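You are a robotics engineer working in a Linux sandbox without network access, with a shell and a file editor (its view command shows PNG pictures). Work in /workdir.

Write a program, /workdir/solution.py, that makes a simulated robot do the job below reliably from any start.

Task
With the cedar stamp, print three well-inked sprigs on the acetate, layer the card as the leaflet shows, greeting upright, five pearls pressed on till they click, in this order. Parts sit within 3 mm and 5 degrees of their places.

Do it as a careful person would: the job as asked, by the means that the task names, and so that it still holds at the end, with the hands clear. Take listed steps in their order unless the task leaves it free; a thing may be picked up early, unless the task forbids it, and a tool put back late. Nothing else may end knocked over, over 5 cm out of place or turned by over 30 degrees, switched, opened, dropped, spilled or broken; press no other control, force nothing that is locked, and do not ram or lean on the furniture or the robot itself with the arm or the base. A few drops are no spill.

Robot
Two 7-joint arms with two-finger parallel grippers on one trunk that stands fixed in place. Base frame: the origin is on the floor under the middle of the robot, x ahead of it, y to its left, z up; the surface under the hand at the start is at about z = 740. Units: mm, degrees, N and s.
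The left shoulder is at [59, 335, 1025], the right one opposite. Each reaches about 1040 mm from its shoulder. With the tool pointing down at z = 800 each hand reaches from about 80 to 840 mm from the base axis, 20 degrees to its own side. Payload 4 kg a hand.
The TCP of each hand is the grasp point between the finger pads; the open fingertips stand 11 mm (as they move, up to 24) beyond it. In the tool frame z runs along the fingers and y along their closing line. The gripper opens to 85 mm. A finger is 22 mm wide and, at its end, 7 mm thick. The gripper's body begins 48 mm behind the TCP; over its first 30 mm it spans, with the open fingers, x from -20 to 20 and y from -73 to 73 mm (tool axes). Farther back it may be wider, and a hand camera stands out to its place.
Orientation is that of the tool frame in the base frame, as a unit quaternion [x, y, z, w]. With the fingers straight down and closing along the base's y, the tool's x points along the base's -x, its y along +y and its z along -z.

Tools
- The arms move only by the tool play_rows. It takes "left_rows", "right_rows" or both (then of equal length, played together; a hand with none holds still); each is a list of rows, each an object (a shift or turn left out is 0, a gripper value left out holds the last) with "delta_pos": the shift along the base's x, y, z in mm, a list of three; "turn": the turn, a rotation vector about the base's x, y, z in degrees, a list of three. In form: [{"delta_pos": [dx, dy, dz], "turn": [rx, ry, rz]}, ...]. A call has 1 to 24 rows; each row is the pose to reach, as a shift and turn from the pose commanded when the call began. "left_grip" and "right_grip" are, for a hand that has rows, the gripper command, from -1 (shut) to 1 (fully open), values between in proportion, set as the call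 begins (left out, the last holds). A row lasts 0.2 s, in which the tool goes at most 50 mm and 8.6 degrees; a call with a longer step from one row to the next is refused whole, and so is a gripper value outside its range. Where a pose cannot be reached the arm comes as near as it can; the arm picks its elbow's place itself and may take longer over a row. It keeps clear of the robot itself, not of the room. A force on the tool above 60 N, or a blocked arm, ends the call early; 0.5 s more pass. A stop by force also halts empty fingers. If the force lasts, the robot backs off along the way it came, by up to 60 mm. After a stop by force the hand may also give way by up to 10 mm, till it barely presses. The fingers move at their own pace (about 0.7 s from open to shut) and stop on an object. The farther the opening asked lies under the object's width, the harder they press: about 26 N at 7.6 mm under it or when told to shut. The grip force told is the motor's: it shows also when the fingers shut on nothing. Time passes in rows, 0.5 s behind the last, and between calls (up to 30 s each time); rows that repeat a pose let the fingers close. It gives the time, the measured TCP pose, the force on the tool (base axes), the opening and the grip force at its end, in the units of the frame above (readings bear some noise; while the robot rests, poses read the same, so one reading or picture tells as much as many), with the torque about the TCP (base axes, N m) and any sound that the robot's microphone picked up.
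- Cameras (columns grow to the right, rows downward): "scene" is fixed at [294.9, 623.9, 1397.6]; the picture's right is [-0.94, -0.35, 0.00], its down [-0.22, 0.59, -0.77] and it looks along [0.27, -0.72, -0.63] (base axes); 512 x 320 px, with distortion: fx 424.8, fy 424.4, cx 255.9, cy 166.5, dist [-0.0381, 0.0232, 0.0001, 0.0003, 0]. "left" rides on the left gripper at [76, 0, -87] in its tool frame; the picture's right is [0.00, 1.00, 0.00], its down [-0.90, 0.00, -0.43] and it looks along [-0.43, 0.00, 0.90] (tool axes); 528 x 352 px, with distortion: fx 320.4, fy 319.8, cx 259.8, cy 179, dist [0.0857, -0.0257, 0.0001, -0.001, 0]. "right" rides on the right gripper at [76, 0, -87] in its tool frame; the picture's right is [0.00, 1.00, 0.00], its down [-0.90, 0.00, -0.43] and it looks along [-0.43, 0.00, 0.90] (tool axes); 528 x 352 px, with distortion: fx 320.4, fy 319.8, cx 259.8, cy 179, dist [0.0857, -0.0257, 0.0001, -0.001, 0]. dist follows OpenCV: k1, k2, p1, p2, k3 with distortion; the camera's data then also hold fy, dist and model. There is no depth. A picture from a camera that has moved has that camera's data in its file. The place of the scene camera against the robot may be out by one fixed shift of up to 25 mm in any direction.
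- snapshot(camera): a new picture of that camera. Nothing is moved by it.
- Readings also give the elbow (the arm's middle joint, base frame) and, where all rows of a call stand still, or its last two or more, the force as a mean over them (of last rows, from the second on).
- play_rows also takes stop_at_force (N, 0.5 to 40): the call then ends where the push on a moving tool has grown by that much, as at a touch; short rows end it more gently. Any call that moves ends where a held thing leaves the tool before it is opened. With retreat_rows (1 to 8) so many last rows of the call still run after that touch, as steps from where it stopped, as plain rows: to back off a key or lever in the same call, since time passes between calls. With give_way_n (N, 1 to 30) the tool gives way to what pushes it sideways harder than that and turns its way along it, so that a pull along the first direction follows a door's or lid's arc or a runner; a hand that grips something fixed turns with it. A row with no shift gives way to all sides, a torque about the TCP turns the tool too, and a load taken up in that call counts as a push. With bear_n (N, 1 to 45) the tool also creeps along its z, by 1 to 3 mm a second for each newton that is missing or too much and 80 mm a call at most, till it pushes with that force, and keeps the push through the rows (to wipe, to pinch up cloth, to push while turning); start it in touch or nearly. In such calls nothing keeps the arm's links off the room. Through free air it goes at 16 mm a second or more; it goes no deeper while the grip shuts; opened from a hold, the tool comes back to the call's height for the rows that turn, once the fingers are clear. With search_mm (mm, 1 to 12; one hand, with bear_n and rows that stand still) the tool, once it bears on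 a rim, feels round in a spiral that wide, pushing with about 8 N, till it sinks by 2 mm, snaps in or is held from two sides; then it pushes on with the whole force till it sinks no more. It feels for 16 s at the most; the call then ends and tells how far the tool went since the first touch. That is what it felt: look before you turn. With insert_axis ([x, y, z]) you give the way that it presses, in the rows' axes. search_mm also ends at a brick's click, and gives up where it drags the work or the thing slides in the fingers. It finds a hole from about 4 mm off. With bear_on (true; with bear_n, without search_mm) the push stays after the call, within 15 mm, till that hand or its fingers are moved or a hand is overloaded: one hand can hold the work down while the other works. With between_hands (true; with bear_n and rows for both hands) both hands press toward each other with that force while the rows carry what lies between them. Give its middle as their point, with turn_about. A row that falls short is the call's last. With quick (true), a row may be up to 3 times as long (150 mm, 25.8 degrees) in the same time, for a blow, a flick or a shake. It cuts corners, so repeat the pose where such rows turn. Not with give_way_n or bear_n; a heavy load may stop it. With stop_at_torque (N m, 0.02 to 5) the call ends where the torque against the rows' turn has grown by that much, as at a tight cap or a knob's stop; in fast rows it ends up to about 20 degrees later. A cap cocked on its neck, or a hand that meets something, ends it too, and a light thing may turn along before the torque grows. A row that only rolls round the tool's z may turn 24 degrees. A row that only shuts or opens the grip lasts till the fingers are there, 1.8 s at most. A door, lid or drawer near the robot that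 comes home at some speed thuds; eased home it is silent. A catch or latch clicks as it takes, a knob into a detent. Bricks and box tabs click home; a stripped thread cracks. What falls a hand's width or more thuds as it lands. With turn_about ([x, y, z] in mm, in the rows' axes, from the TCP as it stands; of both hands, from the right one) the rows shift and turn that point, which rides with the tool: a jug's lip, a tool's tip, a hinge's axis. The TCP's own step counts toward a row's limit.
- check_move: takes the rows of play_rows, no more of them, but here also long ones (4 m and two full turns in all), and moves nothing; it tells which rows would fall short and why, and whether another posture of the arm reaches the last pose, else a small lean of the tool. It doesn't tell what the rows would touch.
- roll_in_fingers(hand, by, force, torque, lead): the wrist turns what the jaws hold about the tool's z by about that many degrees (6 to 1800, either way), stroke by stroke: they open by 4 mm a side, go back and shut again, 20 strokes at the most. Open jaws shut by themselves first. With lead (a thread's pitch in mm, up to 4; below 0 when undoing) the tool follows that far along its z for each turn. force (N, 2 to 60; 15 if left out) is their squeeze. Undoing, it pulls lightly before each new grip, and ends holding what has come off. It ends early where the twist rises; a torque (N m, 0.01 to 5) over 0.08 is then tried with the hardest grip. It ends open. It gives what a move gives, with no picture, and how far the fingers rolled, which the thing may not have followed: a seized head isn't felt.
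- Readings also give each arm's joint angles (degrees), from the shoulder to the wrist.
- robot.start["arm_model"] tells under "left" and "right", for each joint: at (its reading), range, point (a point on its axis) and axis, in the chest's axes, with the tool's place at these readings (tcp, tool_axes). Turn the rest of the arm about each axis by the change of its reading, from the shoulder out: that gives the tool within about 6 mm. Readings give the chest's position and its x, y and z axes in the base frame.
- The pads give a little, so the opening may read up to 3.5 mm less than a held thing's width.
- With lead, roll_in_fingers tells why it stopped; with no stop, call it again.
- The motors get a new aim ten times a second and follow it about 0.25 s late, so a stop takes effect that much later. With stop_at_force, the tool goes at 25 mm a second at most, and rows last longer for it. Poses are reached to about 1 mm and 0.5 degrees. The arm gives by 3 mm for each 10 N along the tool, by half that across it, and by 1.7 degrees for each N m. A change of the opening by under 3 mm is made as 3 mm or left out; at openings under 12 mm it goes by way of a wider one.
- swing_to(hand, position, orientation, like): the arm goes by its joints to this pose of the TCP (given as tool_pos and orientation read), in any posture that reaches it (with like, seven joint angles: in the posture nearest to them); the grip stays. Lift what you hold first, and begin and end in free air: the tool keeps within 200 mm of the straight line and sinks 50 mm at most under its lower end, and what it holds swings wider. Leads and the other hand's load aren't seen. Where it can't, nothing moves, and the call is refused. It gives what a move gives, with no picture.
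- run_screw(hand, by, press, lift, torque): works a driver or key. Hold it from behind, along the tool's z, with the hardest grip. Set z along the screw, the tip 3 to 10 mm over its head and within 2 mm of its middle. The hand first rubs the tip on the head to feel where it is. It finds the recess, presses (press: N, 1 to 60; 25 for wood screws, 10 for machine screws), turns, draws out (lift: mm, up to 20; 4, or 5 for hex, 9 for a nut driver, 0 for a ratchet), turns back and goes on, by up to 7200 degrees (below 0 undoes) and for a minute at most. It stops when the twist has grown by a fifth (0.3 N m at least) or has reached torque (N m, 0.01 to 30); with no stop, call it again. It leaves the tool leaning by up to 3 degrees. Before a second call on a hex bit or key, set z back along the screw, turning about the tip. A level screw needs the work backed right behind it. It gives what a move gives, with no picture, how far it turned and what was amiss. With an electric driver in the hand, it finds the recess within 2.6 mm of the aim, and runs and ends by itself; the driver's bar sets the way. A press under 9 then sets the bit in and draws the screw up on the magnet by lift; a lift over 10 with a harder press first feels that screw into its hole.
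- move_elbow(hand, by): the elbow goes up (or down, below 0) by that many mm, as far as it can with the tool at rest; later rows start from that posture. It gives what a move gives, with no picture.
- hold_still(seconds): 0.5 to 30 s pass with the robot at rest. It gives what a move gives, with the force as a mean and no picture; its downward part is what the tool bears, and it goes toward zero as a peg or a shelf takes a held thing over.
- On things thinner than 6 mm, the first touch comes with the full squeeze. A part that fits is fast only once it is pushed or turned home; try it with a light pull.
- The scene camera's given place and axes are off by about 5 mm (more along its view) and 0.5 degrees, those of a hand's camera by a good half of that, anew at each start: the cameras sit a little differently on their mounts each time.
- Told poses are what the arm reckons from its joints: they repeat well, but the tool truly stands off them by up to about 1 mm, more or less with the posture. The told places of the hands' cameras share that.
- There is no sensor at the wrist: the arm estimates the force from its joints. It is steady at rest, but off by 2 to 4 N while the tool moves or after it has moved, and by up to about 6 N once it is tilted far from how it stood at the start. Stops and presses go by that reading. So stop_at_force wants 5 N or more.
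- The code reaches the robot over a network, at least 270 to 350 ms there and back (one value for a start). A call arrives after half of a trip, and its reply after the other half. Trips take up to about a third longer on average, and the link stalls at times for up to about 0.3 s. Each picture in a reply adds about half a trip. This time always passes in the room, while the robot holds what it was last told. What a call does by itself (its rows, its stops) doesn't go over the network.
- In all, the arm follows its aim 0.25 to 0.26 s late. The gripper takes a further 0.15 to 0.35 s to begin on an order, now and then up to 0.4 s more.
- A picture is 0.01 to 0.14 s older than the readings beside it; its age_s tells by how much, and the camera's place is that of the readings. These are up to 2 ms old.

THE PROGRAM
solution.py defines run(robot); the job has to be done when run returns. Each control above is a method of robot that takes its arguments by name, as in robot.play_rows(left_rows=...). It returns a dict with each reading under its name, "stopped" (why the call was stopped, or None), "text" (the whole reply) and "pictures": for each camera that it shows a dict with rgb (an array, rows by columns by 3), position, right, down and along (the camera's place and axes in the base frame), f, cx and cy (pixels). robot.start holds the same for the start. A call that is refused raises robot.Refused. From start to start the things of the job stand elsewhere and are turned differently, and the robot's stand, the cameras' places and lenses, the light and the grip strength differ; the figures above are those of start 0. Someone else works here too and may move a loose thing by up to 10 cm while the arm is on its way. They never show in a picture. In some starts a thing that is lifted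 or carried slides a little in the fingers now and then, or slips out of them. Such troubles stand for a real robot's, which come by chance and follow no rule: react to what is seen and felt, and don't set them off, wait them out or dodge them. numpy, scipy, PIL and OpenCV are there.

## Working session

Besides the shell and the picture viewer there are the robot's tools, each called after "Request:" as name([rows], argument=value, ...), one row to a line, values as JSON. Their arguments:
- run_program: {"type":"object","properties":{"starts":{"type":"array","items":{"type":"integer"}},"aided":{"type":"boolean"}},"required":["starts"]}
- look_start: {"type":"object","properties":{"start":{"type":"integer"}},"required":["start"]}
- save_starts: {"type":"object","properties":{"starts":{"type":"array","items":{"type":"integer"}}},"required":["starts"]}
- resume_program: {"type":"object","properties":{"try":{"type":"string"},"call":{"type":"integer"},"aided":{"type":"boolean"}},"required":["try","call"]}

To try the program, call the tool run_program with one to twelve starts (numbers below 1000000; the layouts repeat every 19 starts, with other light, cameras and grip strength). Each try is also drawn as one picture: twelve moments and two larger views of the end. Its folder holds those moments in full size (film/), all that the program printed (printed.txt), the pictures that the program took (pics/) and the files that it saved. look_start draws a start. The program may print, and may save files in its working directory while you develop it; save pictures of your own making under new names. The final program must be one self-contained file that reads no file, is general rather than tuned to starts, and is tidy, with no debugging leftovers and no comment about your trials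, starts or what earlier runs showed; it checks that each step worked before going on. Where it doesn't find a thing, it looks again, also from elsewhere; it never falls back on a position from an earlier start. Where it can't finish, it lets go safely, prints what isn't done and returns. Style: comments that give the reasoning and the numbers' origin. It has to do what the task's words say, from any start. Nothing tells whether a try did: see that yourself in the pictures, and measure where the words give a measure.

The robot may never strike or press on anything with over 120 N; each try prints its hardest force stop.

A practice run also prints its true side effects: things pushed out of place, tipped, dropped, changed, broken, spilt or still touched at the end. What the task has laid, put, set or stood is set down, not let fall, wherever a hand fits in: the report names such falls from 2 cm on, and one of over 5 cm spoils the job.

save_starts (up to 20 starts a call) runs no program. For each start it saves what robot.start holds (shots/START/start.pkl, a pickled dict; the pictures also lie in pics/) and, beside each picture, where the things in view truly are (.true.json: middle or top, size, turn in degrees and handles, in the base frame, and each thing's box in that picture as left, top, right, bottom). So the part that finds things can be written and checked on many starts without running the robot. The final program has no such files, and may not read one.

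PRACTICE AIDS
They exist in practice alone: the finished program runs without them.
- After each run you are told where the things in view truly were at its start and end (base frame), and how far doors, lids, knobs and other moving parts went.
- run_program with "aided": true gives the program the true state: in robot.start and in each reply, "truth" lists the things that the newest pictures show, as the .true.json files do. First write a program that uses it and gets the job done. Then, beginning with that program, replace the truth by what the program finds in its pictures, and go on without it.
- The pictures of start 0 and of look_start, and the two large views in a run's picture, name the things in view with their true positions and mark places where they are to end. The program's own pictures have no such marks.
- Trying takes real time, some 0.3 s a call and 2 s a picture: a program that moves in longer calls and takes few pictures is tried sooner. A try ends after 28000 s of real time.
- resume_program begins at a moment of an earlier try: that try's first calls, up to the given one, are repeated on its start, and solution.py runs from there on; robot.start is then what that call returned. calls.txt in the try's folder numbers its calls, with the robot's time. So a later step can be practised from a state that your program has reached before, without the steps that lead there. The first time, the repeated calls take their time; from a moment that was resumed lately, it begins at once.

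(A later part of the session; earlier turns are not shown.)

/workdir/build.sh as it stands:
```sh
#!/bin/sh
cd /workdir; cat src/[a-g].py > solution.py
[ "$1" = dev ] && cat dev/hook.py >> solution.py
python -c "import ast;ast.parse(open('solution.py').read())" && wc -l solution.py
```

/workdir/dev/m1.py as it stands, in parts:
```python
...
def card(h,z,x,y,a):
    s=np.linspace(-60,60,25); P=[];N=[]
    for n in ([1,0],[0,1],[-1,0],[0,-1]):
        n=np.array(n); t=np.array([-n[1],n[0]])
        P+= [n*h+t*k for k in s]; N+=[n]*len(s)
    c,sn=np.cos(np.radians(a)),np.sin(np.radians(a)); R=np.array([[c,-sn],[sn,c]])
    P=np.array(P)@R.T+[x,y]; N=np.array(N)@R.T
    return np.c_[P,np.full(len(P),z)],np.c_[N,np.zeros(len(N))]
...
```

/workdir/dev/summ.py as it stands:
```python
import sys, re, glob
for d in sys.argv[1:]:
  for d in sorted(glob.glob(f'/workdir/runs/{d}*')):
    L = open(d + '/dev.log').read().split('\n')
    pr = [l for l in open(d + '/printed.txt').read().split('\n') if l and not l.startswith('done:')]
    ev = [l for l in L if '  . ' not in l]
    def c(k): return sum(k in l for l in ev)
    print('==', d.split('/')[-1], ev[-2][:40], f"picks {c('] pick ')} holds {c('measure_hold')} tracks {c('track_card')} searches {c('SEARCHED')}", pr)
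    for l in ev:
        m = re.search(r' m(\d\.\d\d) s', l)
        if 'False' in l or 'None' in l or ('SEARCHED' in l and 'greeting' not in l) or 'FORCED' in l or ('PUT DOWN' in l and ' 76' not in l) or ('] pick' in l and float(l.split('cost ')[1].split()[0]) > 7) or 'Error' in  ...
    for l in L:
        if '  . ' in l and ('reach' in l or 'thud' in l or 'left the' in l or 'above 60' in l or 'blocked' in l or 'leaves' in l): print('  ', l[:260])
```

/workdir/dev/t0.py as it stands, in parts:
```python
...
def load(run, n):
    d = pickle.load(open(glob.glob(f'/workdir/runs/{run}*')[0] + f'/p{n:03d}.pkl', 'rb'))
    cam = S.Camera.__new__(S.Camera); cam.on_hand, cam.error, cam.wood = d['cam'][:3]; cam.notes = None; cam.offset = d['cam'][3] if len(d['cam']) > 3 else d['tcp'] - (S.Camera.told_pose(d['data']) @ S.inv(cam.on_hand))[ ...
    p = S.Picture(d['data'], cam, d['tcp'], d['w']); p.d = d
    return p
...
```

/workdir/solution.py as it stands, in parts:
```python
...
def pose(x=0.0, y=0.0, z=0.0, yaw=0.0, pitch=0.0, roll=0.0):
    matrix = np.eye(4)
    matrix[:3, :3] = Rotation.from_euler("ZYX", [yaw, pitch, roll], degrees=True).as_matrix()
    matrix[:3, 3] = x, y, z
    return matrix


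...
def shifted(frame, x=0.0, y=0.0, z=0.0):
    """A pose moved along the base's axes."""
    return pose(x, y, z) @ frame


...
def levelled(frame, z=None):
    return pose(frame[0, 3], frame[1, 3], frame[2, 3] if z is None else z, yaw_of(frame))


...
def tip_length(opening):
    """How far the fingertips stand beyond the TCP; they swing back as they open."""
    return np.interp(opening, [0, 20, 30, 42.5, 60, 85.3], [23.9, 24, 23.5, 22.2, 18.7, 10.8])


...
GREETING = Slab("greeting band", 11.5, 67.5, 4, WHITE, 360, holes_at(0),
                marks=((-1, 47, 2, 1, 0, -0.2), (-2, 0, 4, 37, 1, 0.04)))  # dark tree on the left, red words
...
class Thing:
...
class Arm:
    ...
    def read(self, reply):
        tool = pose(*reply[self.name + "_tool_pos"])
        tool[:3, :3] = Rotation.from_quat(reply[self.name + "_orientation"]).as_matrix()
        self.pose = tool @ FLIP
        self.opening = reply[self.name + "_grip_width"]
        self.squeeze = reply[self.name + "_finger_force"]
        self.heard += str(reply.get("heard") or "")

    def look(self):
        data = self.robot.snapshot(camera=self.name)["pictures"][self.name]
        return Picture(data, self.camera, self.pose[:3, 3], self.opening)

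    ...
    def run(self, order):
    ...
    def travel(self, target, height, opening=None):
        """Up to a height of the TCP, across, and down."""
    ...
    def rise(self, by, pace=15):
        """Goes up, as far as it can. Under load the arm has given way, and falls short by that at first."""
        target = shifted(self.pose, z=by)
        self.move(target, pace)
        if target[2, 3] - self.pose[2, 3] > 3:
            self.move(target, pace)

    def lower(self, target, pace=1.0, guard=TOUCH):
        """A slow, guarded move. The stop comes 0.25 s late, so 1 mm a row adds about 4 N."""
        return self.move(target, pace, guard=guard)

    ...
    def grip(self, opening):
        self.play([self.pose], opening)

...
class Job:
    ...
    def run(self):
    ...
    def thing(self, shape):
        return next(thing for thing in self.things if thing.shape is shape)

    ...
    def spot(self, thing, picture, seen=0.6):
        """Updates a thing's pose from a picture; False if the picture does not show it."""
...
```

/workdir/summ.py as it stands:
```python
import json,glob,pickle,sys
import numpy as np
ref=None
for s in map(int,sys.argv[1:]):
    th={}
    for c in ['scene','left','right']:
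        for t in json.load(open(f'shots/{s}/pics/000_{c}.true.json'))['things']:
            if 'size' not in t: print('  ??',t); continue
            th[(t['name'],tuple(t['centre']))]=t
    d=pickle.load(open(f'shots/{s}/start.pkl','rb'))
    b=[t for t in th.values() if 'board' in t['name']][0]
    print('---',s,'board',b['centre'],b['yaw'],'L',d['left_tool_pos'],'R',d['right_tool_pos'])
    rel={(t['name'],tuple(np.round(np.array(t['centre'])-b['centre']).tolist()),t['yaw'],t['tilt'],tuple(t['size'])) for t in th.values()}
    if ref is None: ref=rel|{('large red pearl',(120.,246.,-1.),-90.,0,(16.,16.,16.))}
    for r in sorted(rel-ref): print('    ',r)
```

Request:
run_program(starts=[22,23,24,25,26,27,28,29], aided=true)

```text
start 22: the program ran to its end; ended at 642 s after 360 calls; force stops 0; side effects: none; picture: runs/032_start22/film.png
truly, at the start (base frame, mm): cedar stamp middle [670.0, 315.0, 758.0], turned -90.0 degrees; framed acetate window middle [540.0, 260.0, 750.0], turned -90.0 degrees; red ribbon band middle [660.0, -140.0, 757.0], turned -90.0 degrees; green spacer band middle [738.0, -140.0, 757.0], turned -90.0 degrees; gold card frame middle [540.0, -140.0, 757.0], turned -90.0 degrees; cream greeting band middle [495.0, 60.0, 757.0], turned -90.0 degrees; white holly band middle [742.0, 60.0, 761.0], turned -90.0 degrees; large red pearl middle [740.0, 190.0, 754.0], turned -90.0 degrees; large red pearl middle [675.0, 190.0, 754.0], turned -90.0 degrees; large red pearl middle [740.0, 248.0, 754.0], turned -90.0 degrees; large red pearl middle [675.0, 248.0, 754.0], turned -90.0 degrees; large red pearl middle [740.0, 306.0, 754.0], turned -90.0 degrees; green ink pad middle [565.0, 440.0, 748.0], turned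 -90.0 degrees; music paper card back middle [620.0, 60.0, 764.0], turned -90.0 degrees; card project board middle [620.0, 60.0, 755.0], turned -90.0 degrees
truly, at the end (base frame, mm): cedar stamp middle [670.0, 315.0, 758.0], turned -90.0 degrees; framed acetate window middle [620.0, 58.0, 760.0], turned -90.0 degrees; red ribbon band middle [574.0, 59.0, 753.0], turned -90.0 degrees; green spacer band middle [672.0, 58.0, 753.0], turned -90.0 degrees; gold card frame middle [620.0, 58.0, 767.0], turned -90.0 degrees; cream greeting band middle [529.0, 59.0, 748.0], turned -90.0 degrees; white holly band middle [676.0, 59.0, 775.0], turned -90.0 degrees; large red pearl middle [740.0, 190.0, 754.0], turned -90.0 degrees; large red pearl middle [675.0, 190.0, 754.0], turned -90.0 degrees; large red pearl middle [740.0, 248.0, 754.0], turned -90.0 degrees; large red pearl middle [675.0, 248.0, 754.0], turned -90.0 degrees; large red pearl middle [740.0, 306.0, 754.0], turned -90.0 degrees; red napkin middle [564.0, -395.0, 757.0], its own corners [[630.0, -297.0, 745.0], [587.0, -364.0, 740.0], [488.0, -490.0, 741.0], [609.0, -383.0, 778.0]], 28% lying open; green ink pad middle [560.0, 440.0, 748.0], turned -90.0 degrees; folded cream t-shirt middle [773.0, -393.0, 771.0], turned -89.0 degrees; folded cream t-shirt middle [767.0, -387.0, 750.0], turned -91.0 degrees
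done: the sprigs
done: the green band
done: the red band
done: the acetate window
done: the gold frame
done: the holly band
the greeting band slipped out of the fingers
the greeting band could not be gripped; not done: the greeting band, the pearls

start 23: the program ran to its end; ended at 758 s after 415 calls; force stops 0; side effects: none; picture: runs/032_start23/film.png
truly, at the start (base frame, mm): cedar stamp middle [670.0, 165.0, 758.0], turned -90.0 degrees; framed acetate window middle [540.0, 110.0, 750.0], turned -90.0 degrees; red ribbon band middle [660.0, -290.0, 757.0], turned -90.0 degrees; green spacer band middle [738.0, -290.0, 757.0], turned -90.0 degrees; gold card frame middle [540.0, -290.0, 757.0], turned -90.0 degrees; cream greeting band middle [495.0, -90.0, 757.0], turned -90.0 degrees; white holly band middle [753.0, -55.0, 761.0], turned 86.0 degrees; large red pearl middle [740.0, 40.0, 754.0], turned -90.0 degrees; large red pearl middle [675.0, 40.0, 754.0], turned -90.0 degrees; large red pearl middle [740.0, 98.0, 754.0], turned -90.0 degrees; large red pearl middle [675.0, 98.0, 754.0], turned -90.0 degrees; large red pearl middle [679.0, 285.0, 748.0], turned -27.0 degrees; green ink pad middle [565.0, 290.0, 748.0], turned -90.0 degrees; music paper card back middle [620.0, -90.0, 764.0], turned -90.0 degrees; card project board middle [620.0, -90.0, 755.0], turned -90.0 degrees; red napkin middle [564.0, -545.0, 757.0], its own corners [[629.0, -448.0, 745.0], [587.0, -514.0, 740.0], [487.0, -640.0, 741.0], [609.0, -533.0, 778.0]], 28% lying open
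truly, at the end (base frame, mm): cedar stamp middle [670.0, 164.0, 758.0], turned -90.0 degrees; framed acetate window middle [622.0, -91.0, 760.0], turned -90.0 degrees; red ribbon band middle [575.0, -91.0, 753.0], turned -90.0 degrees; green spacer band middle [674.0, -91.0, 753.0], turned -90.0 degrees; gold card frame middle [621.0, -91.0, 767.0], turned -90.0 degrees; cream greeting band middle [566.0, -90.0, 771.0], turned -90.0 degrees; white holly band middle [677.0, -90.0, 775.0], turned 90.0 degrees; large red pearl middle [565.0, -35.0, 782.0], turned -105.0 degrees; large red pearl middle [677.0, -147.0, 782.0], turned 0.0 degrees; large red pearl middle [565.0, -147.0, 782.0], turned -30.0 degrees; large red pearl middle [677.0, -90.0, 781.0], turned 3.0 degrees; large red pearl middle [677.0, -35.0, 782.0], turned -88.0 degrees; music paper card back middle [621.0, -91.0, 764.0], turned -90.0 degrees; card project board middle [620.0, -90.0, 755.0], turned -90.0 degrees; card leaflet middle [908.0, -90.0, 873.0], turned -90.0 degrees; green ink pad middle [563.0, 290.0, 748.0], turned -91.0 degrees
done: the sprigs
done: the green band
done: the red band
done: the acetate window
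done: the gold frame
done: the holly band
done: the greeting band
done: the pearls

start 24: the program ran to its end; ended at 844 s after 435 calls; force stops 0; side effects: none; picture: runs/032_start24/film.png
truly, at the start (base frame, mm): cedar stamp middle [670.0, 315.0, 758.0], turned -90.0 degrees; framed acetate window middle [540.0, 260.0, 750.0], turned -90.0 degrees; red ribbon band middle [660.0, -140.0, 757.0], turned -90.0 degrees; green spacer band middle [738.0, -140.0, 757.0], turned -90.0 degrees; gold card frame middle [540.0, -140.0, 757.0], turned -90.0 degrees; cream greeting band middle [495.0, 60.0, 757.0], turned -90.0 degrees; white holly band middle [742.0, 60.0, 761.0], turned -90.0 degrees; large red pearl middle [740.0, 190.0, 754.0], turned -90.0 degrees; large red pearl middle [675.0, 190.0, 754.0], turned -90.0 degrees; large red pearl middle [740.0, 248.0, 754.0], turned -90.0 degrees; large red pearl middle [675.0, 248.0, 754.0], turned -90.0 degrees; large red pearl middle [740.0, 306.0, 754.0], turned -90.0 degrees; green ink pad middle [565.0, 440.0, 748.0], turned -90.0 degrees; music paper card back middle [620.0, 60.0, 764.0], turned -90.0 degrees; card project board middle [620.0, 60.0, 755.0], turned -90.0 degrees
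truly, at the end (base frame, mm): cedar stamp middle [670.0, 315.0, 758.0], turned -90.0 degrees; framed acetate window middle [621.0, 60.0, 760.0], turned -90.0 degrees; red ribbon band middle [575.0, 59.0, 753.0], turned -90.0 degrees; green spacer band middle [674.0, 60.0, 753.0], turned -90.0 degrees; gold card frame middle [621.0, 59.0, 767.0], turned -90.0 degrees; cream greeting band middle [566.0, 60.0, 771.0], turned -90.0 degrees; white holly band middle [678.0, 60.0, 775.0], turned -90.0 degrees; large red pearl middle [565.0, 116.0, 782.0], turned 20.0 degrees; large red pearl middle [677.0, 4.0, 782.0], turned -15.0 degrees; large red pearl middle [565.0, 4.0, 782.0], turned -75.0 degrees; large red pearl middle [678.0, 60.0, 781.0], turned -149.0 degrees; large red pearl middle [677.0, 116.0, 782.0], turned 122.0 degrees; music paper card back middle [621.0, 60.0, 764.0], turned -90.0 degrees; card project board middle [620.0, 60.0, 755.0], turned -90.0 degrees; green ink pad middle [565.0, 440.0, 748.0], turned -90.0 degrees; card leaflet middle [923.0, 112.0, 873.0], turned -89.0 degrees
done: the sprigs
done: the green band
done: the red band
done: the acetate window
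done: the gold frame
done: the holly band
done: the greeting band
done: the pearls

start 25: the program ran to its end; ended at 884 s after 466 calls; force stops 0; side effects: none; picture: runs/032_start25/film.png
truly, at the start (base frame, mm): cedar stamp middle [670.0, 265.0, 758.0], turned -90.0 degrees; framed acetate window middle [540.0, 210.0, 750.0], turned -90.0 degrees; red ribbon band middle [660.0, -190.0, 757.0], turned -90.0 degrees; green spacer band middle [738.0, -190.0, 757.0], turned -90.0 degrees; gold card frame middle [540.0, -190.0, 757.0], turned -90.0 degrees; cream greeting band middle [495.0, 10.0, 757.0], turned -90.0 degrees; white holly band middle [742.0, 10.0, 761.0], turned -90.0 degrees; large red pearl middle [740.0, 140.0, 754.0], turned -90.0 degrees; large red pearl middle [675.0, 140.0, 754.0], turned -90.0 degrees; large red pearl middle [740.0, 198.0, 754.0], turned -90.0 degrees; large red pearl middle [675.0, 198.0, 754.0], turned -90.0 degrees; large red pearl middle [740.0, 256.0, 754.0], turned -90.0 degrees; green ink pad middle [565.0, 390.0, 748.0], turned -90.0 degrees; music paper card back middle [620.0, 10.0, 764.0], turned -90.0 degrees; card project board middle [620.0, 10.0, 755.0], turned -90.0 degrees; red napkin middle [564.0, -445.0, 757.0], its own corners [[629.0, -348.0, 745.0], [587.0, -414.0, 740.0], [487.0, -540.0, 741.0], [609.0, -433.0, 778.0]], 28% lying open
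truly, at the end (base frame, mm): cedar stamp middle [671.0, 264.0, 758.0], turned -90.0 degrees; framed acetate window middle [621.0, 9.0, 760.0], turned -90.0 degrees; red ribbon band middle [575.0, 10.0, 753.0], turned -90.0 degrees; green spacer band middle [674.0, 10.0, 753.0], turned -90.0 degrees; gold card frame middle [621.0, 9.0, 767.0], turned -90.0 degrees; cream greeting band middle [566.0, 10.0, 771.0], turned -90.0 degrees; white holly band middle [678.0, 10.0, 775.0], turned -90.0 degrees; large red pearl middle [565.0, 66.0, 782.0], turned -117.0 degrees; large red pearl middle [677.0, -46.0, 782.0], turned 45.0 degrees; large red pearl middle [565.0, -46.0, 782.0], turned 105.0 degrees; large red pearl middle [678.0, 10.0, 781.0], turned 44.0 degrees; large red pearl middle [677.0, 66.0, 782.0], turned 105.0 degrees; music paper card back middle [621.0, 10.0, 764.0], turned -90.0 degrees; card project board middle [620.0, 10.0, 755.0], turned -90.0 degrees; green ink pad middle [565.0, 389.0, 748.0], turned -90.0 degrees; card leaflet middle [924.0, -6.0, 873.0], turned -91.0 degrees
the stamp slipped out of the fingers
done: the sprigs
done: the green band
done: the red band
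done: the acetate window
done: the gold frame
done: the holly band
done: the greeting band
done: the pearls

start 26: the program ran to its end; ended at 798 s after 441 calls; force stops 0; side effects: none; picture: runs/032_start26/film.png
truly, at the start (base frame, mm): cedar stamp middle [670.0, 165.0, 758.0], turned -90.0 degrees; framed acetate window middle [540.0, 110.0, 750.0], turned -90.0 degrees; red ribbon band middle [660.0, -290.0, 757.0], turned -90.0 degrees; green spacer band middle [738.0, -290.0, 757.0], turned -90.0 degrees; gold card frame middle [540.0, -290.0, 757.0], turned -90.0 degrees; cream greeting band middle [495.0, -90.0, 757.0], turned -90.0 degrees; white holly band middle [742.0, -90.0, 761.0], turned -90.0 degrees; large red pearl middle [740.0, 40.0, 754.0], turned -90.0 degrees; large red pearl middle [675.0, 40.0, 754.0], turned -90.0 degrees; large red pearl middle [740.0, 98.0, 754.0], turned -90.0 degrees; large red pearl middle [675.0, 98.0, 754.0], turned -90.0 degrees; large red pearl middle [740.0, 156.0, 754.0], turned -90.0 degrees; green ink pad middle [565.0, 290.0, 748.0], turned -90.0 degrees; music paper card back middle [620.0, -90.0, 764.0], turned -90.0 degrees; card project board middle [620.0, -90.0, 755.0], turned -90.0 degrees; red napkin middle [564.0, -545.0, 757.0], its own corners [[629.0, -448.0, 745.0], [587.0, -514.0, 740.0], [487.0, -640.0, 741.0], [609.0, -533.0, 778.0]], 28% lying open
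truly, at the end (base frame, mm): framed acetate window middle [622.0, -92.0, 760.0], turned -90.0 degrees; red ribbon band middle [575.0, -92.0, 753.0], turned -90.0 degrees; green spacer band middle [674.0, -92.0, 753.0], turned -90.0 degrees; gold card frame middle [621.0, -92.0, 767.0], turned -90.0 degrees; cream greeting band middle [566.0, -92.0, 771.0], turned -90.0 degrees; white holly band middle [678.0, -91.0, 775.0], turned -90.0 degrees; large red pearl middle [565.0, -35.0, 782.0], turned -105.0 degrees; large red pearl middle [677.0, -147.0, 782.0], turned 30.0 degrees; large red pearl middle [565.0, -147.0, 782.0], turned -60.0 degrees; large red pearl middle [678.0, -91.0, 781.0], turned 1.0 degrees; large red pearl middle [677.0, -35.0, 782.0], turned -105.0 degrees; music paper card back middle [621.0, -91.0, 764.0], turned -90.0 degrees; card project board middle [620.0, -90.0, 755.0], turned -90.0 degrees; green ink pad middle [562.0, 291.0, 748.0], turned -91.0 degrees; card leaflet middle [921.0, -16.0, 873.0], turned -91.0 degrees
done: the sprigs
done: the green band
done: the red band
done: the acetate window
the gold frame slipped out of the fingers
done: the gold frame
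done: the holly band
done: the greeting band
done: the pearls

start 27: the program ran to its end; ended at 801 s after 449 calls; force stops 0; side effects: none; picture: runs/032_start27/film.png
truly, at the start (base frame, mm): cedar stamp middle [670.0, 265.0, 758.0], turned -90.0 degrees; framed acetate window middle [540.0, 210.0, 750.0], turned -90.0 degrees; red ribbon band middle [660.0, -190.0, 757.0], turned -90.0 degrees; green spacer band middle [738.0, -190.0, 757.0], turned -90.0 degrees; gold card frame middle [540.0, -190.0, 757.0], turned -90.0 degrees; cream greeting band middle [495.0, 10.0, 757.0], turned -90.0 degrees; white holly band middle [742.0, 10.0, 761.0], turned -90.0 degrees; large red pearl middle [740.0, 140.0, 754.0], turned -90.0 degrees; large red pearl middle [675.0, 140.0, 754.0], turned -90.0 degrees; large red pearl middle [740.0, 198.0, 754.0], turned -90.0 degrees; large red pearl middle [675.0, 198.0, 754.0], turned -90.0 degrees; large red pearl middle [693.0, 395.0, 748.0], turned 14.0 degrees; green ink pad middle [565.0, 390.0, 748.0], turned -90.0 degrees; music paper card back middle [620.0, 10.0, 764.0], turned -90.0 degrees; card project board middle [620.0, 10.0, 755.0], turned -90.0 degrees
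truly, at the end (base frame, mm): framed acetate window middle [621.0, 8.0, 760.0], turned -90.0 degrees; red ribbon band middle [575.0, 9.0, 753.0], turned -90.0 degrees; green spacer band middle [674.0, 9.0, 753.0], turned -90.0 degrees; gold card frame middle [621.0, 9.0, 767.0], turned -90.0 degrees; cream greeting band middle [566.0, 8.0, 771.0], turned -90.0 degrees; white holly band middle [677.0, 8.0, 775.0], turned -90.0 degrees; large red pearl middle [565.0, 65.0, 782.0], turned -116.0 degrees; large red pearl middle [677.0, -47.0, 782.0], turned -135.0 degrees; large red pearl middle [565.0, -47.0, 782.0], turned 105.0 degrees; large red pearl middle [677.0, 8.0, 781.0], turned -1.0 degrees; large red pearl middle [677.0, 65.0, 782.0], turned -135.0 degrees; music paper card back middle [621.0, 9.0, 764.0], turned -90.0 degrees; card project board middle [620.0, 10.0, 755.0], turned -90.0 degrees; green ink pad middle [565.0, 389.0, 748.0], turned -90.0 degrees; card leaflet middle [912.0, -37.0, 873.0], turned -90.0 degrees
done: the sprigs
done: the green band
done: the red band
done: the acetate window
done: the gold frame
done: the holly band
done: the greeting band
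done: the pearls

start 28: the program ran to its end; ended at 756 s after 406 calls; force stops 0; side effects: none; picture: runs/032_start28/film.png
truly, at the start (base frame, mm): cedar stamp middle [670.0, 165.0, 758.0], turned -90.0 degrees; framed acetate window middle [540.0, 110.0, 750.0], turned -90.0 degrees; red ribbon band middle [660.0, -290.0, 757.0], turned -90.0 degrees; green spacer band middle [738.0, -290.0, 757.0], turned -90.0 degrees; gold card frame middle [540.0, -290.0, 757.0], turned -90.0 degrees; cream greeting band middle [495.0, -90.0, 757.0], turned -90.0 degrees; white holly band middle [742.0, -90.0, 761.0], turned -90.0 degrees; large red pearl middle [740.0, 40.0, 754.0], turned -90.0 degrees; large red pearl middle [675.0, 40.0, 754.0], turned -90.0 degrees; large red pearl middle [665.0, 290.0, 748.0], turned 66.0 degrees; large red pearl middle [675.0, 98.0, 754.0], turned -90.0 degrees; large red pearl middle [740.0, 156.0, 754.0], turned -90.0 degrees; green ink pad middle [565.0, 290.0, 748.0], turned -90.0 degrees; music paper card back middle [620.0, -90.0, 764.0], turned -90.0 degrees; card project board middle [620.0, -90.0, 755.0], turned -90.0 degrees; card leaflet middle [916.0, -109.0, 873.0], turned -90.0 degrees
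truly, at the end (base frame, mm): cedar stamp middle [670.0, 164.0, 758.0], turned -90.0 degrees; framed acetate window middle [620.0, -90.0, 760.0], turned -90.0 degrees; red ribbon band middle [573.0, -90.0, 753.0], turned -90.0 degrees; green spacer band middle [673.0, -91.0, 753.0], turned -90.0 degrees; gold card frame middle [620.0, -90.0, 767.0], turned -90.0 degrees; cream greeting band middle [564.0, -91.0, 771.0], turned -90.0 degrees; white holly band middle [676.0, -91.0, 775.0], turned -90.0 degrees; large red pearl middle [564.0, -34.0, 782.0], turned -106.0 degrees; large red pearl middle [676.0, -146.0, 782.0], turned 45.0 degrees; large red pearl middle [676.0, -34.0, 782.0], turned -145.0 degrees; large red pearl middle [676.0, -91.0, 781.0], turned 0.0 degrees; large red pearl middle [564.0, -146.0, 782.0], turned -45.0 degrees; music paper card back middle [620.0, -90.0, 764.0], turned -90.0 degrees; card project board middle [620.0, -90.0, 755.0], turned -90.0 degrees; green ink pad middle [561.0, 292.0, 748.0], turned -91.0 degrees; card leaflet middle [916.0, -109.0, 873.0], turned -90.0 degrees
done: the sprigs
done: the green band
done: the red band
done: the acetate window
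done: the gold frame
done: the holly band
done: the greeting band
done: the pearls

start 29: the program ran to its end; ended at 846 s after 471 calls; force stops 0; side effects: none; picture: runs/032_start29/film.png
truly, at the start (base frame, mm): cedar stamp middle [670.0, 215.0, 758.0], turned -90.0 degrees; framed acetate window middle [540.0, 160.0, 750.0], turned -90.0 degrees; red ribbon band middle [660.0, -240.0, 757.0], turned -90.0 degrees; green spacer band middle [738.0, -240.0, 757.0], turned -90.0 degrees; gold card frame middle [540.0, -240.0, 757.0], turned -90.0 degrees; cream greeting band middle [495.0, -40.0, 757.0], turned -90.0 degrees; white holly band middle [742.0, -40.0, 761.0], turned -90.0 degrees; large red pearl middle [740.0, 90.0, 754.0], turned -90.0 degrees; large red pearl middle [675.0, 90.0, 754.0], turned -90.0 degrees; large red pearl middle [740.0, 148.0, 754.0], turned -90.0 degrees; large red pearl middle [675.0, 148.0, 754.0], turned -90.0 degrees; large red pearl middle [740.0, 206.0, 754.0], turned -90.0 degrees; music paper card back middle [620.0, -40.0, 764.0], turned -90.0 degrees; card project board middle [620.0, -40.0, 755.0], turned -90.0 degrees; green ink pad middle [565.0, 340.0, 748.0], turned -90.0 degrees; card leaflet middle [925.0, -135.0, 873.0], turned -88.0 degrees
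truly, at the end (base frame, mm): cedar stamp middle [670.0, 214.0, 758.0], turned -90.0 degrees; framed acetate window middle [622.0, -41.0, 760.0], turned -90.0 degrees; red ribbon band middle [576.0, -41.0, 753.0], turned -90.0 degrees; green spacer band middle [675.0, -41.0, 753.0], turned -90.0 degrees; gold card frame middle [621.0, -40.0, 767.0], turned -90.0 degrees; cream greeting band middle [566.0, -41.0, 771.0], turned -90.0 degrees; white holly band middle [677.0, -40.0, 775.0], turned -90.0 degrees; large red pearl middle [565.0, 16.0, 782.0], turned -119.0 degrees; large red pearl middle [677.0, -97.0, 782.0], turned 15.0 degrees; large red pearl middle [565.0, -96.0, 782.0], turned -30.0 degrees; large red pearl middle [677.0, -40.0, 781.0], turned 150.0 degrees; large red pearl middle [677.0, 15.0, 782.0], turned -172.0 degrees; music paper card back middle [621.0, -41.0, 764.0], turned -90.0 degrees; card project board middle [620.0, -40.0, 755.0], turned -90.0 degrees; green ink pad middle [567.0, 341.0, 748.0], turned -91.0 degrees; card leaflet middle [925.0, -135.0, 873.0], turned -88.0 degrees
the stamp slipped out of the fingers
done: the sprigs
done: the green band
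done: the red band
done: the acetate window
done: the gold frame
done: the holly band
done: the greeting band
the pearl slipped out of the fingers
done: the pearls
```

```bash
cd /workdir && python dev/summ.py 032 | cut -c1-210; awk -F'[][ ]' '$2>=298' runs/032_start22/dev.log | cut -c1-210 | head -70
```

```text
== 032_start22 [360 t642] END cpu 23.068136132 picks 7 holds 23 tracks 11 searches 1 ['the greeting band slipped out of the fingers', 'the greeting band could not be gripped; not done: the greeting band, the pe
   [336 t588] settle => False
   [336 t588] close_on => False
   [312 t545]   . l 2  [563.8, 59.6, 811.8] F [0.9, -1.3, -0.6] w 18.8 0.0 J7 49.4 ['stopped in row 2 (left hand): the held thing left the tool; the commanded pose is now the measured one']
== 032_start23 [415 t757] END cpu 26.798689953 picks 12 holds 29 tracks 17 searches 0 []
== 032_start24 [435 t844] END cpu 25.15933787 picks 12 holds 31 tracks 18 searches 1 []
   [232 t458] measure_hold acetate window True [ -0.46 -57.42 -18.63  89.95  -1.55  -3.07] m0.76 s0.40 n151 at [620.97  60.35 794.91  -0.4 ] TRUE [621.0, 60.0, 786.0] y0.0 t2 z[780.0, 793.0]
   [240 t470] measure_hold acetate window True [ -0.24 -57.32 -19.35  90.09  -2.17  -4.  ] m0.75 s0.40 n152 at [620.62  59.22 777.91   0.27] TRUE [621.0, 60.0, 770.0] y0.0 t3 z[761.0, 779.0]
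   [240 t470] hangs_level => False
   [372 t708] look_closer pearl False [740.48 305.4  762.09   0.    -0.    -0.  ] m0.08 s1.00 TRUE [740.0, 248.0, 754.0] y0.0 t0 z[746.0, 762.0]
   [375 t714] search SEARCHED pearl
== 032_start25 [466 t883] END cpu 26.174385201 picks 15 holds 30 tracks 17 searches 2 ['the stamp slipped out of the fingers']
   [90 t183] ink => False
   [111 t218] search SEARCHED stamp
   [282 t528] measure_hold acetate window True [ -0.94 -57.24 -18.99 -89.87   1.11  -1.35] m0.73 s0.46 n138 at [620.03   9.32 795.85   0.29] TRUE [620.0, 10.0, 790.0] y0.0 t1 z[785.0, 796.0]
   [291 t543] measure_hold acetate window True [ -0.71 -57.11 -19.69 -89.83   1.37  -0.82] m0.77 s0.48 n139 at [620.82   9.78 778.01   0.  ] TRUE [621.0, 10.0, 773.0] y0.0 t1 z[767.0, 779.0]
   [309 t572] measure_hold gold frame True [  0.04 -57.17 -19.99 -89.7   -0.33  -0.06] m0.76 s0.46 n143 at [620.85  10.73 792.53   0.01] TRUE [621.0, 11.0, 791.0] y0.0 t0 z[789.0, 793.0]
== 032_start26 [441 t798] END cpu 27.295915258 picks 13 holds 31 tracks 18 searches 1 ['the gold frame slipped out of the fingers']
   [236 t429] hangs_level => False
   [272 t486] search SEARCHED gold frame
   [267 t480]   . r 7  [679.0, -94.6, 812.4] F [-2.4, -0.3, 0.0] w 15.1 0.1 J7 67.7 ['stopped in row 7 (right hand): the held thing left the tool; the commanded pose is now the measured one']
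== 032_start27 [449 t800] END cpu 26.194070926 picks 12 holds 31 tracks 18 searches 2 []
   [231 t416] look_closer acetate window False [539.58 209.61 753.87  -0.04  -0.01   0.07] m0.58 s0.78 TRUE [527.0, 156.0, 750.0] y1.0 t0 z[746.0, 755.0]
   [236 t422] search SEARCHED acetate window
   [293 t514] measure_hold holly band True [ 10.52  -0.21 -22.13 -90.12   0.25 -18.84] m0.28 s0.78 n182 at [675.17   9.53 794.79   0.06] TRUE [676.0, 9.0, 799.0] y0.0 t4 z[788.0, 810.0]
   [305 t530] measure_hold holly band True [ 11.23  -0.01 -21.59 -90.27  -0.01 -16.91] m0.74 s0.82 n183 at [675.78  11.43 776.55   0.19] TRUE [676.0, 11.0, 780.0] y0.0 t0 z[774.0, 787.0]
   [305 t530] hangs_level => False
   [307 t533] measure_hold holly band True [ 11.18  -0.44 -21.57 -89.91   0.38 -16.88] m0.75 s0.82 n184 at [675.29  10.43 790.14   0.58] TRUE [675.0, 10.0, 794.0] y0.0 t1 z[787.0, 801.0]
   [311 t540] measure_hold holly band True [ 11.16   0.02 -21.42 -90.21  -0.02 -16.92] m0.77 s0.83 n185 at [674.59  10.01 774.35  -0.2 ] TRUE [675.0, 10.0, 778.0] y0.0 t2 z[770.0, 786.0]
== 032_start28 [406 t755] END cpu 24.422310134 picks 12 holds 29 tracks 17 searches 0 []
== 032_start29 [471 t846] END cpu 26.795631342 picks 15 holds 29 tracks 17 searches 3 ['the stamp slipped out of the fingers', 'the pearl slipped out of the fingers']
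   [56 t125] search SEARCHED stamp
   [410 t727] search SEARCHED pearl
   [52 t120]   . l 5  [595.3, 301.8, 807.2] F [0.6, -1.0, -0.4] w 0.0 30.4 J7 87.4 ['stopped in row 4 (left hand): the held thing left the tool; the commanded pose is now the measured one']
   [406 t723]   . l 6  [700.8, 93.5, 819.0] F [0.4, -0.4, 0.4] w 0.0 30.3 J7 112.0 ['stopped in row 4 (left hand): the held thing left the tool; the commanded pose is now the measured one']
[298 t523]   . l 2  [675.5, 64.9, 816.9] F [2.0, -0.1, -0.1] w 31.9 0.0 J7 -90.6 
[299 t523] look 58 left
[300 t525]   . l 2  [675.6, 65.3, 844.8] F [1.5, -1.6, 0.0] w 31.9 0.1 J7 -91.9 
[301 t525] look 59 left
[301 t525] track_card True [619.35  58.86 750.84  -0.07   0.02  -0.01] m0.46 s0.46 TRUE [619.0, 59.0, 764.0] y0.0 t0 z[746.0, 782.0]
[301 t525] look_closer holly band True [675.81  58.94 773.03  -0.2    0.     0.  ] m0.97 s1.00 TRUE [676.0, 59.0, 775.0] y0.0 t0 z[769.0, 781.0]
[301 t525] is_seated holly band True [ 0.45  0.15  0.21 -0.13 -0.02  0.01] m0.97 s1.00 TRUE [676.0, 59.0, 775.0] y0.0 t0 z[769.0, 781.0]
[302 t531]   . l 22 {'left_grip': -0.17647058823529416} [509.9, 60.5, 831.4] F [1.2, 0.3, -2.1] w 34.7 0.0 J7 35.3 
[303 t532]   . l 2 {'left_grip': -0.17647058823529416} [496.4, 58.8, 831.0] F [1.4, -0.7, 0.7] w 34.7 0.0 J7 45.5 
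[304 t532] look 60 left
[304 t532] spot greeting band True [495.41  59.92 758.39  -0.02   0.78   0.37] m1.00 s1.00 TRUE [495.0, 60.0, 757.0] y0.0 t0 z[755.0, 759.0]
[305 t536]   . l 13 {'stop_at_force': 6} [494.9, 59.9, 793.5] F [0.6, -1.3, -0.4] w 34.7 0.1 J7 43.6 
[306 t536] look 61 left
[306 t536] look_closer greeting band True [495.27  59.92 758.28  -0.03   0.     0.  ] m1.00 s1.00 TRUE [495.0, 60.0, 757.0] y0.0 t0 z[755.0, 759.0]
[307 t538]   . l 2 {'stop_at_force': 6} [495.4, 60.4, 787.8] F [1.8, -0.8, 0.0] w 34.7 0.0 J7 43.1 
[308 t540]   . l 7 {'stop_at_force': 6} [495.9, 59.8, 777.7] F [3.2, -0.6, 1.2] w 34.7 0.1 J7 42.8 
[309 t542]   . l 1 {'left_grip': -0.5562243502051983} [495.9, 59.7, 777.7] F [3.1, -0.6, 1.2] w 22.7 14.6 J7 42.8 
[309 t542] close_on => True
[310 t543]   . l 3  [495.8, 59.3, 790.0] F [2.5, 0.6, -1.6] w 22.7 14.5 J7 43.1 
[310 t543] pick greeting band left cost 0.0 open 35.0 hold [  0.22   0.63 -19.42 -90.03   0.     0.  ] sq 14.5 goal [563.35  58.93 772.85  -0.07]
[311 t544]   . l 1  [495.4, 59.0, 813.3] F [3.2, -0.5, -0.5] w 22.7 14.5 J7 43.7 
[312 t545]   . l 2  [563.8, 59.6, 811.8] F [0.9, -1.3, -0.6] w 18.8 0.0 J7 49.4 ['stopped in row 2 (left hand): the held thing left the tool; the commanded pose is now the measured one']
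[314 t548]   . l 1 {'left_grip': -0.24705882352941178} [563.8, 59.5, 812.1] F [0.4, -0.8, -0.9] w 31.9 0.0 J7 49.3 
[315 t550]   . l 1  [563.7, 59.3, 845.4] F [2.9, 0.2, -1.3] w 31.9 0.0 J7 49.9 
[316 t551]   . l 3 {'left_grip': 1.0} [619.7, 60.4, 926.4] F [0.7, -0.2, -1.1] w 85.1 0.1 J7 55.8 
[317 t551] look 62 left
[317 t551] spot greeting band True [533.41  58.26 761.72  -1.16  -6.96   2.69] m0.83 s1.00 TRUE [529.0, 59.0, 748.0] y0.0 t0 z[746.0, 750.0]
[317 t551] search SEARCHED greeting band
[318 t557]   . l 4 {'left_grip': -0.17647058823529416} [530.8, 56.6, 835.7] F [0.4, -0.4, -0.6] w 34.7 0.1 J7 40.6 
[319 t557] look 63 left
[319 t557] spot greeting band True [529.09  59.2  748.97   0.15  -0.41   0.39] m1.00 s1.00 TRUE [529.0, 59.0, 748.0] y0.0 t0 z[746.0, 750.0]
[320 t559]   . l 1 {'left_grip': -0.3411764705882353} [529.6, 59.3, 826.0] F [0.8, 0.2, -1.0] w 28.0 0.0 J7 45.8 
[321 t560]   . l 1 {'left_grip': -0.3411764705882353} [529.4, 59.2, 823.7] F [1.0, 0.0, -1.4] w 28.0 0.0 J7 45.7 
[322 t560] look 64 left
[322 t560] spot greeting band True [529.01  59.13 749.34   0.1   -0.03   0.32] m1.00 s1.00 TRUE [529.0, 59.0, 748.0] y0.0 t0 z[746.0, 750.0]
[323 t564]   . l 14 {'stop_at_force': 6} [529.0, 58.9, 786.8] F [0.5, -1.5, -0.3] w 28.0 0.1 J7 45.3 ["stopped in row 14 (left hand): the force on the tool changed by as much as was asked; the commanded pose no
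[324 t566]   . l 4  [528.7, 59.4, 842.1] F [0.7, -0.9, -2.3] w 28.0 0.1 J7 46.7 
[325 t567]   . l 1 {'left_grip': -0.3411764705882353} [529.4, 58.6, 825.0] F [1.5, -0.3, -0.7] w 28.0 0.1 J7 45.7 
[326 t568]   . l 1 {'left_grip': -0.3411764705882353} [528.7, 58.6, 824.5] F [2.2, -0.9, -0.9] w 28.0 0.0 J7 46.5 
[327 t568] look 65 left
[327 t568] spot greeting band True [528.85  59.1  748.94   0.13  -0.86   0.47] m1.00 s1.00 TRUE [529.0, 59.0, 748.0] y0.0 t0 z[746.0, 750.0]
[328 t572]   . l 14 {'stop_at_force': 6} [528.4, 59.4, 786.6] F [1.6, -0.6, 2.7] w 28.0 0.1 J7 44.3 ["stopped in row 14 (left hand): the force on the tool changed by as much as was asked; the commanded pose now
[329 t574]   . l 4  [528.9, 59.6, 841.3] F [0.5, -0.4, -2.8] w 28.0 0.0 J7 45.8 
[330 t580]   . l 22 {'left_grip': -0.3411764705882353} [528.3, 76.9, 827.7] F [2.1, -1.7, -2.0] w 28.0 0.1 J7 -88.6 
[331 t581]   . l 3 {'left_grip': -0.3411764705882353} [528.4, 78.3, 826.1] F [3.1, 0.3, -0.3] w 28.0 0.1 J7 -100.7 
[332 t582]   . l 1 {'left_grip': -0.3411764705882353} [528.8, 79.3, 822.7] F [1.6, -0.5, 0.5] w 28.0 0.0 J7 -101.1 
[333 t582] look 66 left
[333 t582] spot greeting band True [529.01  58.71 749.18   0.11   0.33  -0.52] m1.00 s1.00 TRUE [529.0, 59.0, 748.0] y0.0 t0 z[746.0, 750.0]
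[334 t586]   . l 13 {'stop_at_force': 6} [529.2, 78.8, 786.6] F [1.9, 0.1, 3.6] w 27.7 0.1 J7 -98.5 
[335 t586] look 67 left
[335 t586] look_closer greeting band True [529.02  58.83 749.67   0.12   0.     0.  ] m1.00 s0.95 TRUE [529.0, 59.0, 748.0] y0.0 t0 z[746.0, 750.0]
[336 t588]   . l 3 {'stop_at_force': 6} [529.3, 78.7, 786.6] F [3.1, -1.0, 1.4] w 28.0 0.1 J7 -98.3 ["stopped in row 3 (left hand): the force on the tool changed by as much as was asked; the commanded pose now 
[336 t588] settle => False
[336 t588] close_on => False
[337 t590]   . l 4  [529.0, 78.9, 841.6] F [0.4, -0.1, -3.9] w 28.0 0.1 J7 -100.7 
[338 t595]   . l 22 {'left_grip': -0.17647058823529416} [528.9, 44.5, 827.0] F [-1.2, -1.2, -1.9] w 34.7 0.0 J7 26.7 
[339 t596]   . l 3 {'left_grip': -0.17647058823529416} [528.7, 38.5, 825.9] F [1.2, -1.1, -1.1] w 34.7 0.0 J7 45.1 
[340 t596] look 68 left
[340 t596] spot greeting band True [528.82  59.56 749.05   0.12  -0.07   0.44] m1.00 s1.00 TRUE [529.0, 59.0, 748.0] y0.0 t0 z[746.0, 750.0]
[341 t601]   . l 14 {'stop_at_force': 6} [529.1, 38.8, 791.9] F [1.5, -1.2, 0.3] w 34.7 0.1 J7 43.8 ["stopped in row 14 (left hand): the force on the tool changed by as much as was asked; the commanded pose now
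[342 t602]   . l 4  [528.9, 38.9, 847.0] F [1.5, -1.1, -2.3] w 34.7 0.1 J7 45.1 
[343 t608]   . l 22 {'left_grip': -0.3411764705882353} [528.8, 111.1, 828.1] F [0.3, 0.2, -1.6] w 28.0 0.0 J7 -79.7 
[344 t609]   . l 3 {'left_grip': -0.3411764705882353} [528.6, 121.6, 825.6] F [0.5, -0.9, -1.6] w 28.0 0.1 J7 -96.1 
[345 t610]   . l 1 {'left_grip': -0.3411764705882353} [528.7, 121.7, 823.7] F [-0.3, -0.2, -1.1] w 28.0 0.0 J7 -95.9 
[346 t610] look 69 left
[346 t610] spot greeting band True [529.23  58.3  749.22   0.15  -0.31  -0.45] m1.00 s0.92 TRUE [529.0, 59.0, 748.0] y0.0 t0 z[746.0, 750.0]
[347 t615]   . l 14 {'stop_at_force': 6} [529.0, 120.4, 786.7] F [1.4, -0.9, 0.1] w 27.7 0.1 J7 -93.8 ["stopped in row 14 (left hand): the force on the tool changed by as much as was asked; the commanded pose n
[348 t616]   . l 4  [529.0, 120.0, 841.3] F [2.3, -1.8, -3.3] w 28.0 0.2 J7 -95.9 
[349 t622]   . l 22 {'left_grip': -0.3411764705882353} [529.2, 64.2, 826.9] F [1.4, -0.2, -0.3] w 28.0 0.1 J7 33.8 
[350 t623]   . l 3 {'left_grip': -0.3411764705882353} [529.1, 57.9, 826.4] F [1.7, 0.2, -0.6] w 28.0 0.1 J7 45.7 
```

```bash
cd /workdir && sed -n 315,322p runs/032_start22/calls.txt | cut -c1-150; cat > dev/x_resume.py <<'EOF'
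def _load_job(robot, path):
    d = _pk.load(open(path, 'rb')); J = Job(robot)
    SH = {s.name: s for s in globals().values() if isinstance(s, Slab)}
    J.things = [Thing(SH[n], T, k, f) for n, T, k, f in d['things']]; J.card = J.things[0]; J.board = shifted(levelled(J.card.frame), z=-5)
    for arm in J.arms:
        if arm.name == d['arm']: arm.camera.on_hand, arm.camera.error, arm.camera.wood, arm.camera.offset = d['cam']
    J.strength = 30
    return J
EOF
./build.sh dev; cat dev/x_resume.py >> solution.py; cat >> solution.py <<'EOF'
def _run(robot):
    J = _load_job(robot, '/workdir/runs/032_start22/p064.pkl'); arm = J.arms[0]; th = J.thing(GREETING)
    for force, way in ((4, (0, 30)), (7, (0, -30)), (7, (-6, 0)), (10, (0, 30))):
        press = levelled(th.frame) @ pose(z=tip_length(0), yaw=180)
        arm.travel(shifted(press, z=40), 820, 0)
        arm.lower(shifted(press, z=-6), 1.5)
        n = int(np.hypot(*way) / 4) + 1
        arm.run({'left_rows': [{'delta_pos': [way[0] * k / n, way[1] * k / n, 0]} for k in range(1, n + 1)], 'bear_n': force})
        arm.rise(60); arm.grip(60)
        th.frame = shifted(th.frame, *way); J.spot(th, arm.look(), 0.4)
EOF
```

```text
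315 549.5 s play_rows
316 551.4 s play_rows
317 551.7 s snapshot
318 556.8 s play_rows
319 557.1 s snapshot
320 559.0 s play_rows
321 560.0 s play_rows
322 560.3 s snapshot
1664 solution.py
```

Request:
resume_program(try="032_start22", call=322, aided=true)

```text
start 22: the program crashed; ended at 561 s after 0 calls; force stops 0; side effects: none; picture: runs/033_start22/film.png
truly, at the start (base frame, mm): cedar stamp middle [670.0, 315.0, 758.0], turned -90.0 degrees; framed acetate window middle [540.0, 260.0, 750.0], turned -90.0 degrees; red ribbon band middle [660.0, -140.0, 757.0], turned -90.0 degrees; green spacer band middle [738.0, -140.0, 757.0], turned -90.0 degrees; gold card frame middle [540.0, -140.0, 757.0], turned -90.0 degrees; cream greeting band middle [495.0, 60.0, 757.0], turned -90.0 degrees; white holly band middle [742.0, 60.0, 761.0], turned -90.0 degrees; large red pearl middle [740.0, 190.0, 754.0], turned -90.0 degrees; large red pearl middle [675.0, 190.0, 754.0], turned -90.0 degrees; large red pearl middle [740.0, 248.0, 754.0], turned -90.0 degrees; large red pearl middle [675.0, 248.0, 754.0], turned -90.0 degrees; large red pearl middle [740.0, 306.0, 754.0], turned -90.0 degrees; green ink pad middle [565.0, 440.0, 748.0], turned -90.0 degrees; music paper card back middle [620.0, 60.0, 764.0], turned -90.0 degrees; card project board middle [620.0, 60.0, 755.0], turned -90.0 degrees
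truly, at the end (base frame, mm): cedar stamp middle [670.0, 315.0, 758.0], turned -90.0 degrees; framed acetate window middle [619.0, 59.0, 760.0], turned -90.0 degrees; red ribbon band middle [573.0, 59.0, 753.0], turned -90.0 degrees; green spacer band middle [672.0, 58.0, 753.0], turned -90.0 degrees; gold card frame middle [619.0, 59.0, 767.0], turned -90.0 degrees; cream greeting band middle [529.0, 59.0, 748.0], turned -90.0 degrees; white holly band middle [676.0, 59.0, 775.0], turned -90.0 degrees; large red pearl middle [740.0, 190.0, 754.0], turned -90.0 degrees; large red pearl middle [675.0, 190.0, 754.0], turned -90.0 degrees; large red pearl middle [740.0, 248.0, 754.0], turned -90.0 degrees; large red pearl middle [675.0, 248.0, 754.0], turned -90.0 degrees; large red pearl middle [740.0, 306.0, 754.0], turned -90.0 degrees; music paper card back middle [619.0, 59.0, 764.0], turned -90.0 degrees; card project board middle [620.0, 60.0, 755.0], turned -90.0 degrees; red napkin middle [564.0, -395.0, 757.0], its own corners [[630.0, -297.0, 745.0], [587.0, -364.0, 740.0], [488.0, -490.0, 741.0], [609.0, -383.0, 778.0]], 28% lying open; card leaflet middle [915.0, 90.0, 873.0], turned -90.0 degrees
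Traceback (most recent call last):
  File "solution.py", line 1661, in run
    try: _run(_R(robot))
         ~~~~^^^^^^^^^^^
  File "solution.py", line 1674, in _run
    J = _load_job(robot, '/workdir/runs/032_start22/p064.pkl'); arm = J.arms[0]; th = J.thing(GREETING)
  File "solution.py", line 1666, in _load_job
    d = _pk.load(open(path, 'rb')); J = Job(robot)
                                        ~~~^^^^^^^
  File "solution.py", line 1644, in _init2
    def _init2(s, r): _st['job'] = s; _init(s, r)
                                      ~~~~~^^^^^^
  File "solution.py", line 979, in __init__
    self.arms, self.refused = [Arm(robot, "left"), Arm(robot, "right")], robot.Refused
                                                   ~~~^^^^^^^^^^^^^^^^
  File "solution.py", line 742, in __init__
    self.camera = Camera(robot.start["pictures"][name], self.pose)
                         ~~~~~~~~~~~~~~~~~~~~~~~^^^^^^
KeyError: 'right'
```

```bash
cd /workdir && python - <<'EOF'
s=open('solution.py').read()
s=s.replace("d = _pk.load(open(path, 'rb')); J = Job(robot)", "d = _pk.load(open(path, 'rb')); s0 = _pk.load(open('/workdir/shots/3/start.pkl', 'rb')); now = robot.start; robot.start = s0; J = Job(robot); [a.read(now) for a in J.arms]")
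open('solution.py','w').write(s)
s=open('dev/x_resume.py').read()
s=s.replace("d = _pk.load(open(path, 'rb')); J = Job(robot)", "d = _pk.load(open(path, 'rb')); s0 = _pk.load(open('/workdir/shots/3/start.pkl', 'rb')); now = robot.start; robot.start = s0; J = Job(robot); [a.read(now) for a in J.arms]")
open('dev/x_resume.py','w').write(s)
EOF
```

```text
(no output)
```

Request:
resume_program(try="032_start22", call=322, aided=true)

```text
start 22: the program ran to its end; ended at 632 s after 36 calls; force stops 0; side effects: none; picture: runs/034_start22/film.png
truly, at the start (base frame, mm): cedar stamp middle [670.0, 315.0, 758.0], turned -90.0 degrees; framed acetate window middle [540.0, 260.0, 750.0], turned -90.0 degrees; red ribbon band middle [660.0, -140.0, 757.0], turned -90.0 degrees; green spacer band middle [738.0, -140.0, 757.0], turned -90.0 degrees; gold card frame middle [540.0, -140.0, 757.0], turned -90.0 degrees; cream greeting band middle [495.0, 60.0, 757.0], turned -90.0 degrees; white holly band middle [742.0, 60.0, 761.0], turned -90.0 degrees; large red pearl middle [740.0, 190.0, 754.0], turned -90.0 degrees; large red pearl middle [675.0, 190.0, 754.0], turned -90.0 degrees; large red pearl middle [740.0, 248.0, 754.0], turned -90.0 degrees; large red pearl middle [675.0, 248.0, 754.0], turned -90.0 degrees; large red pearl middle [740.0, 306.0, 754.0], turned -90.0 degrees; green ink pad middle [565.0, 440.0, 748.0], turned -90.0 degrees; music paper card back middle [620.0, 60.0, 764.0], turned -90.0 degrees; card project board middle [620.0, 60.0, 755.0], turned -90.0 degrees
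truly, at the end (base frame, mm): cedar stamp middle [670.0, 315.0, 758.0], turned -90.0 degrees; framed acetate window middle [619.0, 59.0, 760.0], turned -90.0 degrees; red ribbon band middle [573.0, 59.0, 753.0], turned -90.0 degrees; green spacer band middle [672.0, 59.0, 753.0], turned -90.0 degrees; gold card frame middle [619.0, 59.0, 767.0], turned -90.0 degrees; cream greeting band middle [529.0, 59.0, 748.0], turned -90.0 degrees; white holly band middle [676.0, 59.0, 775.0], turned -90.0 degrees; large red pearl middle [740.0, 190.0, 754.0], turned -90.0 degrees; large red pearl middle [675.0, 190.0, 754.0], turned -90.0 degrees; large red pearl middle [740.0, 248.0, 754.0], turned -90.0 degrees; large red pearl middle [675.0, 248.0, 754.0], turned -90.0 degrees; large red pearl middle [740.0, 306.0, 754.0], turned -90.0 degrees; music paper card back middle [619.0, 59.0, 764.0], turned -90.0 degrees; card project board middle [620.0, 60.0, 755.0], turned -90.0 degrees; red napkin middle [564.0, -395.0, 757.0], its own corners [[630.0, -297.0, 745.0], [587.0, -364.0, 740.0], [488.0, -490.0, 741.0], [609.0, -383.0, 778.0]], 28% lying open; green ink pad middle [560.0, 440.0, 748.0], turned -90.0 degrees
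```

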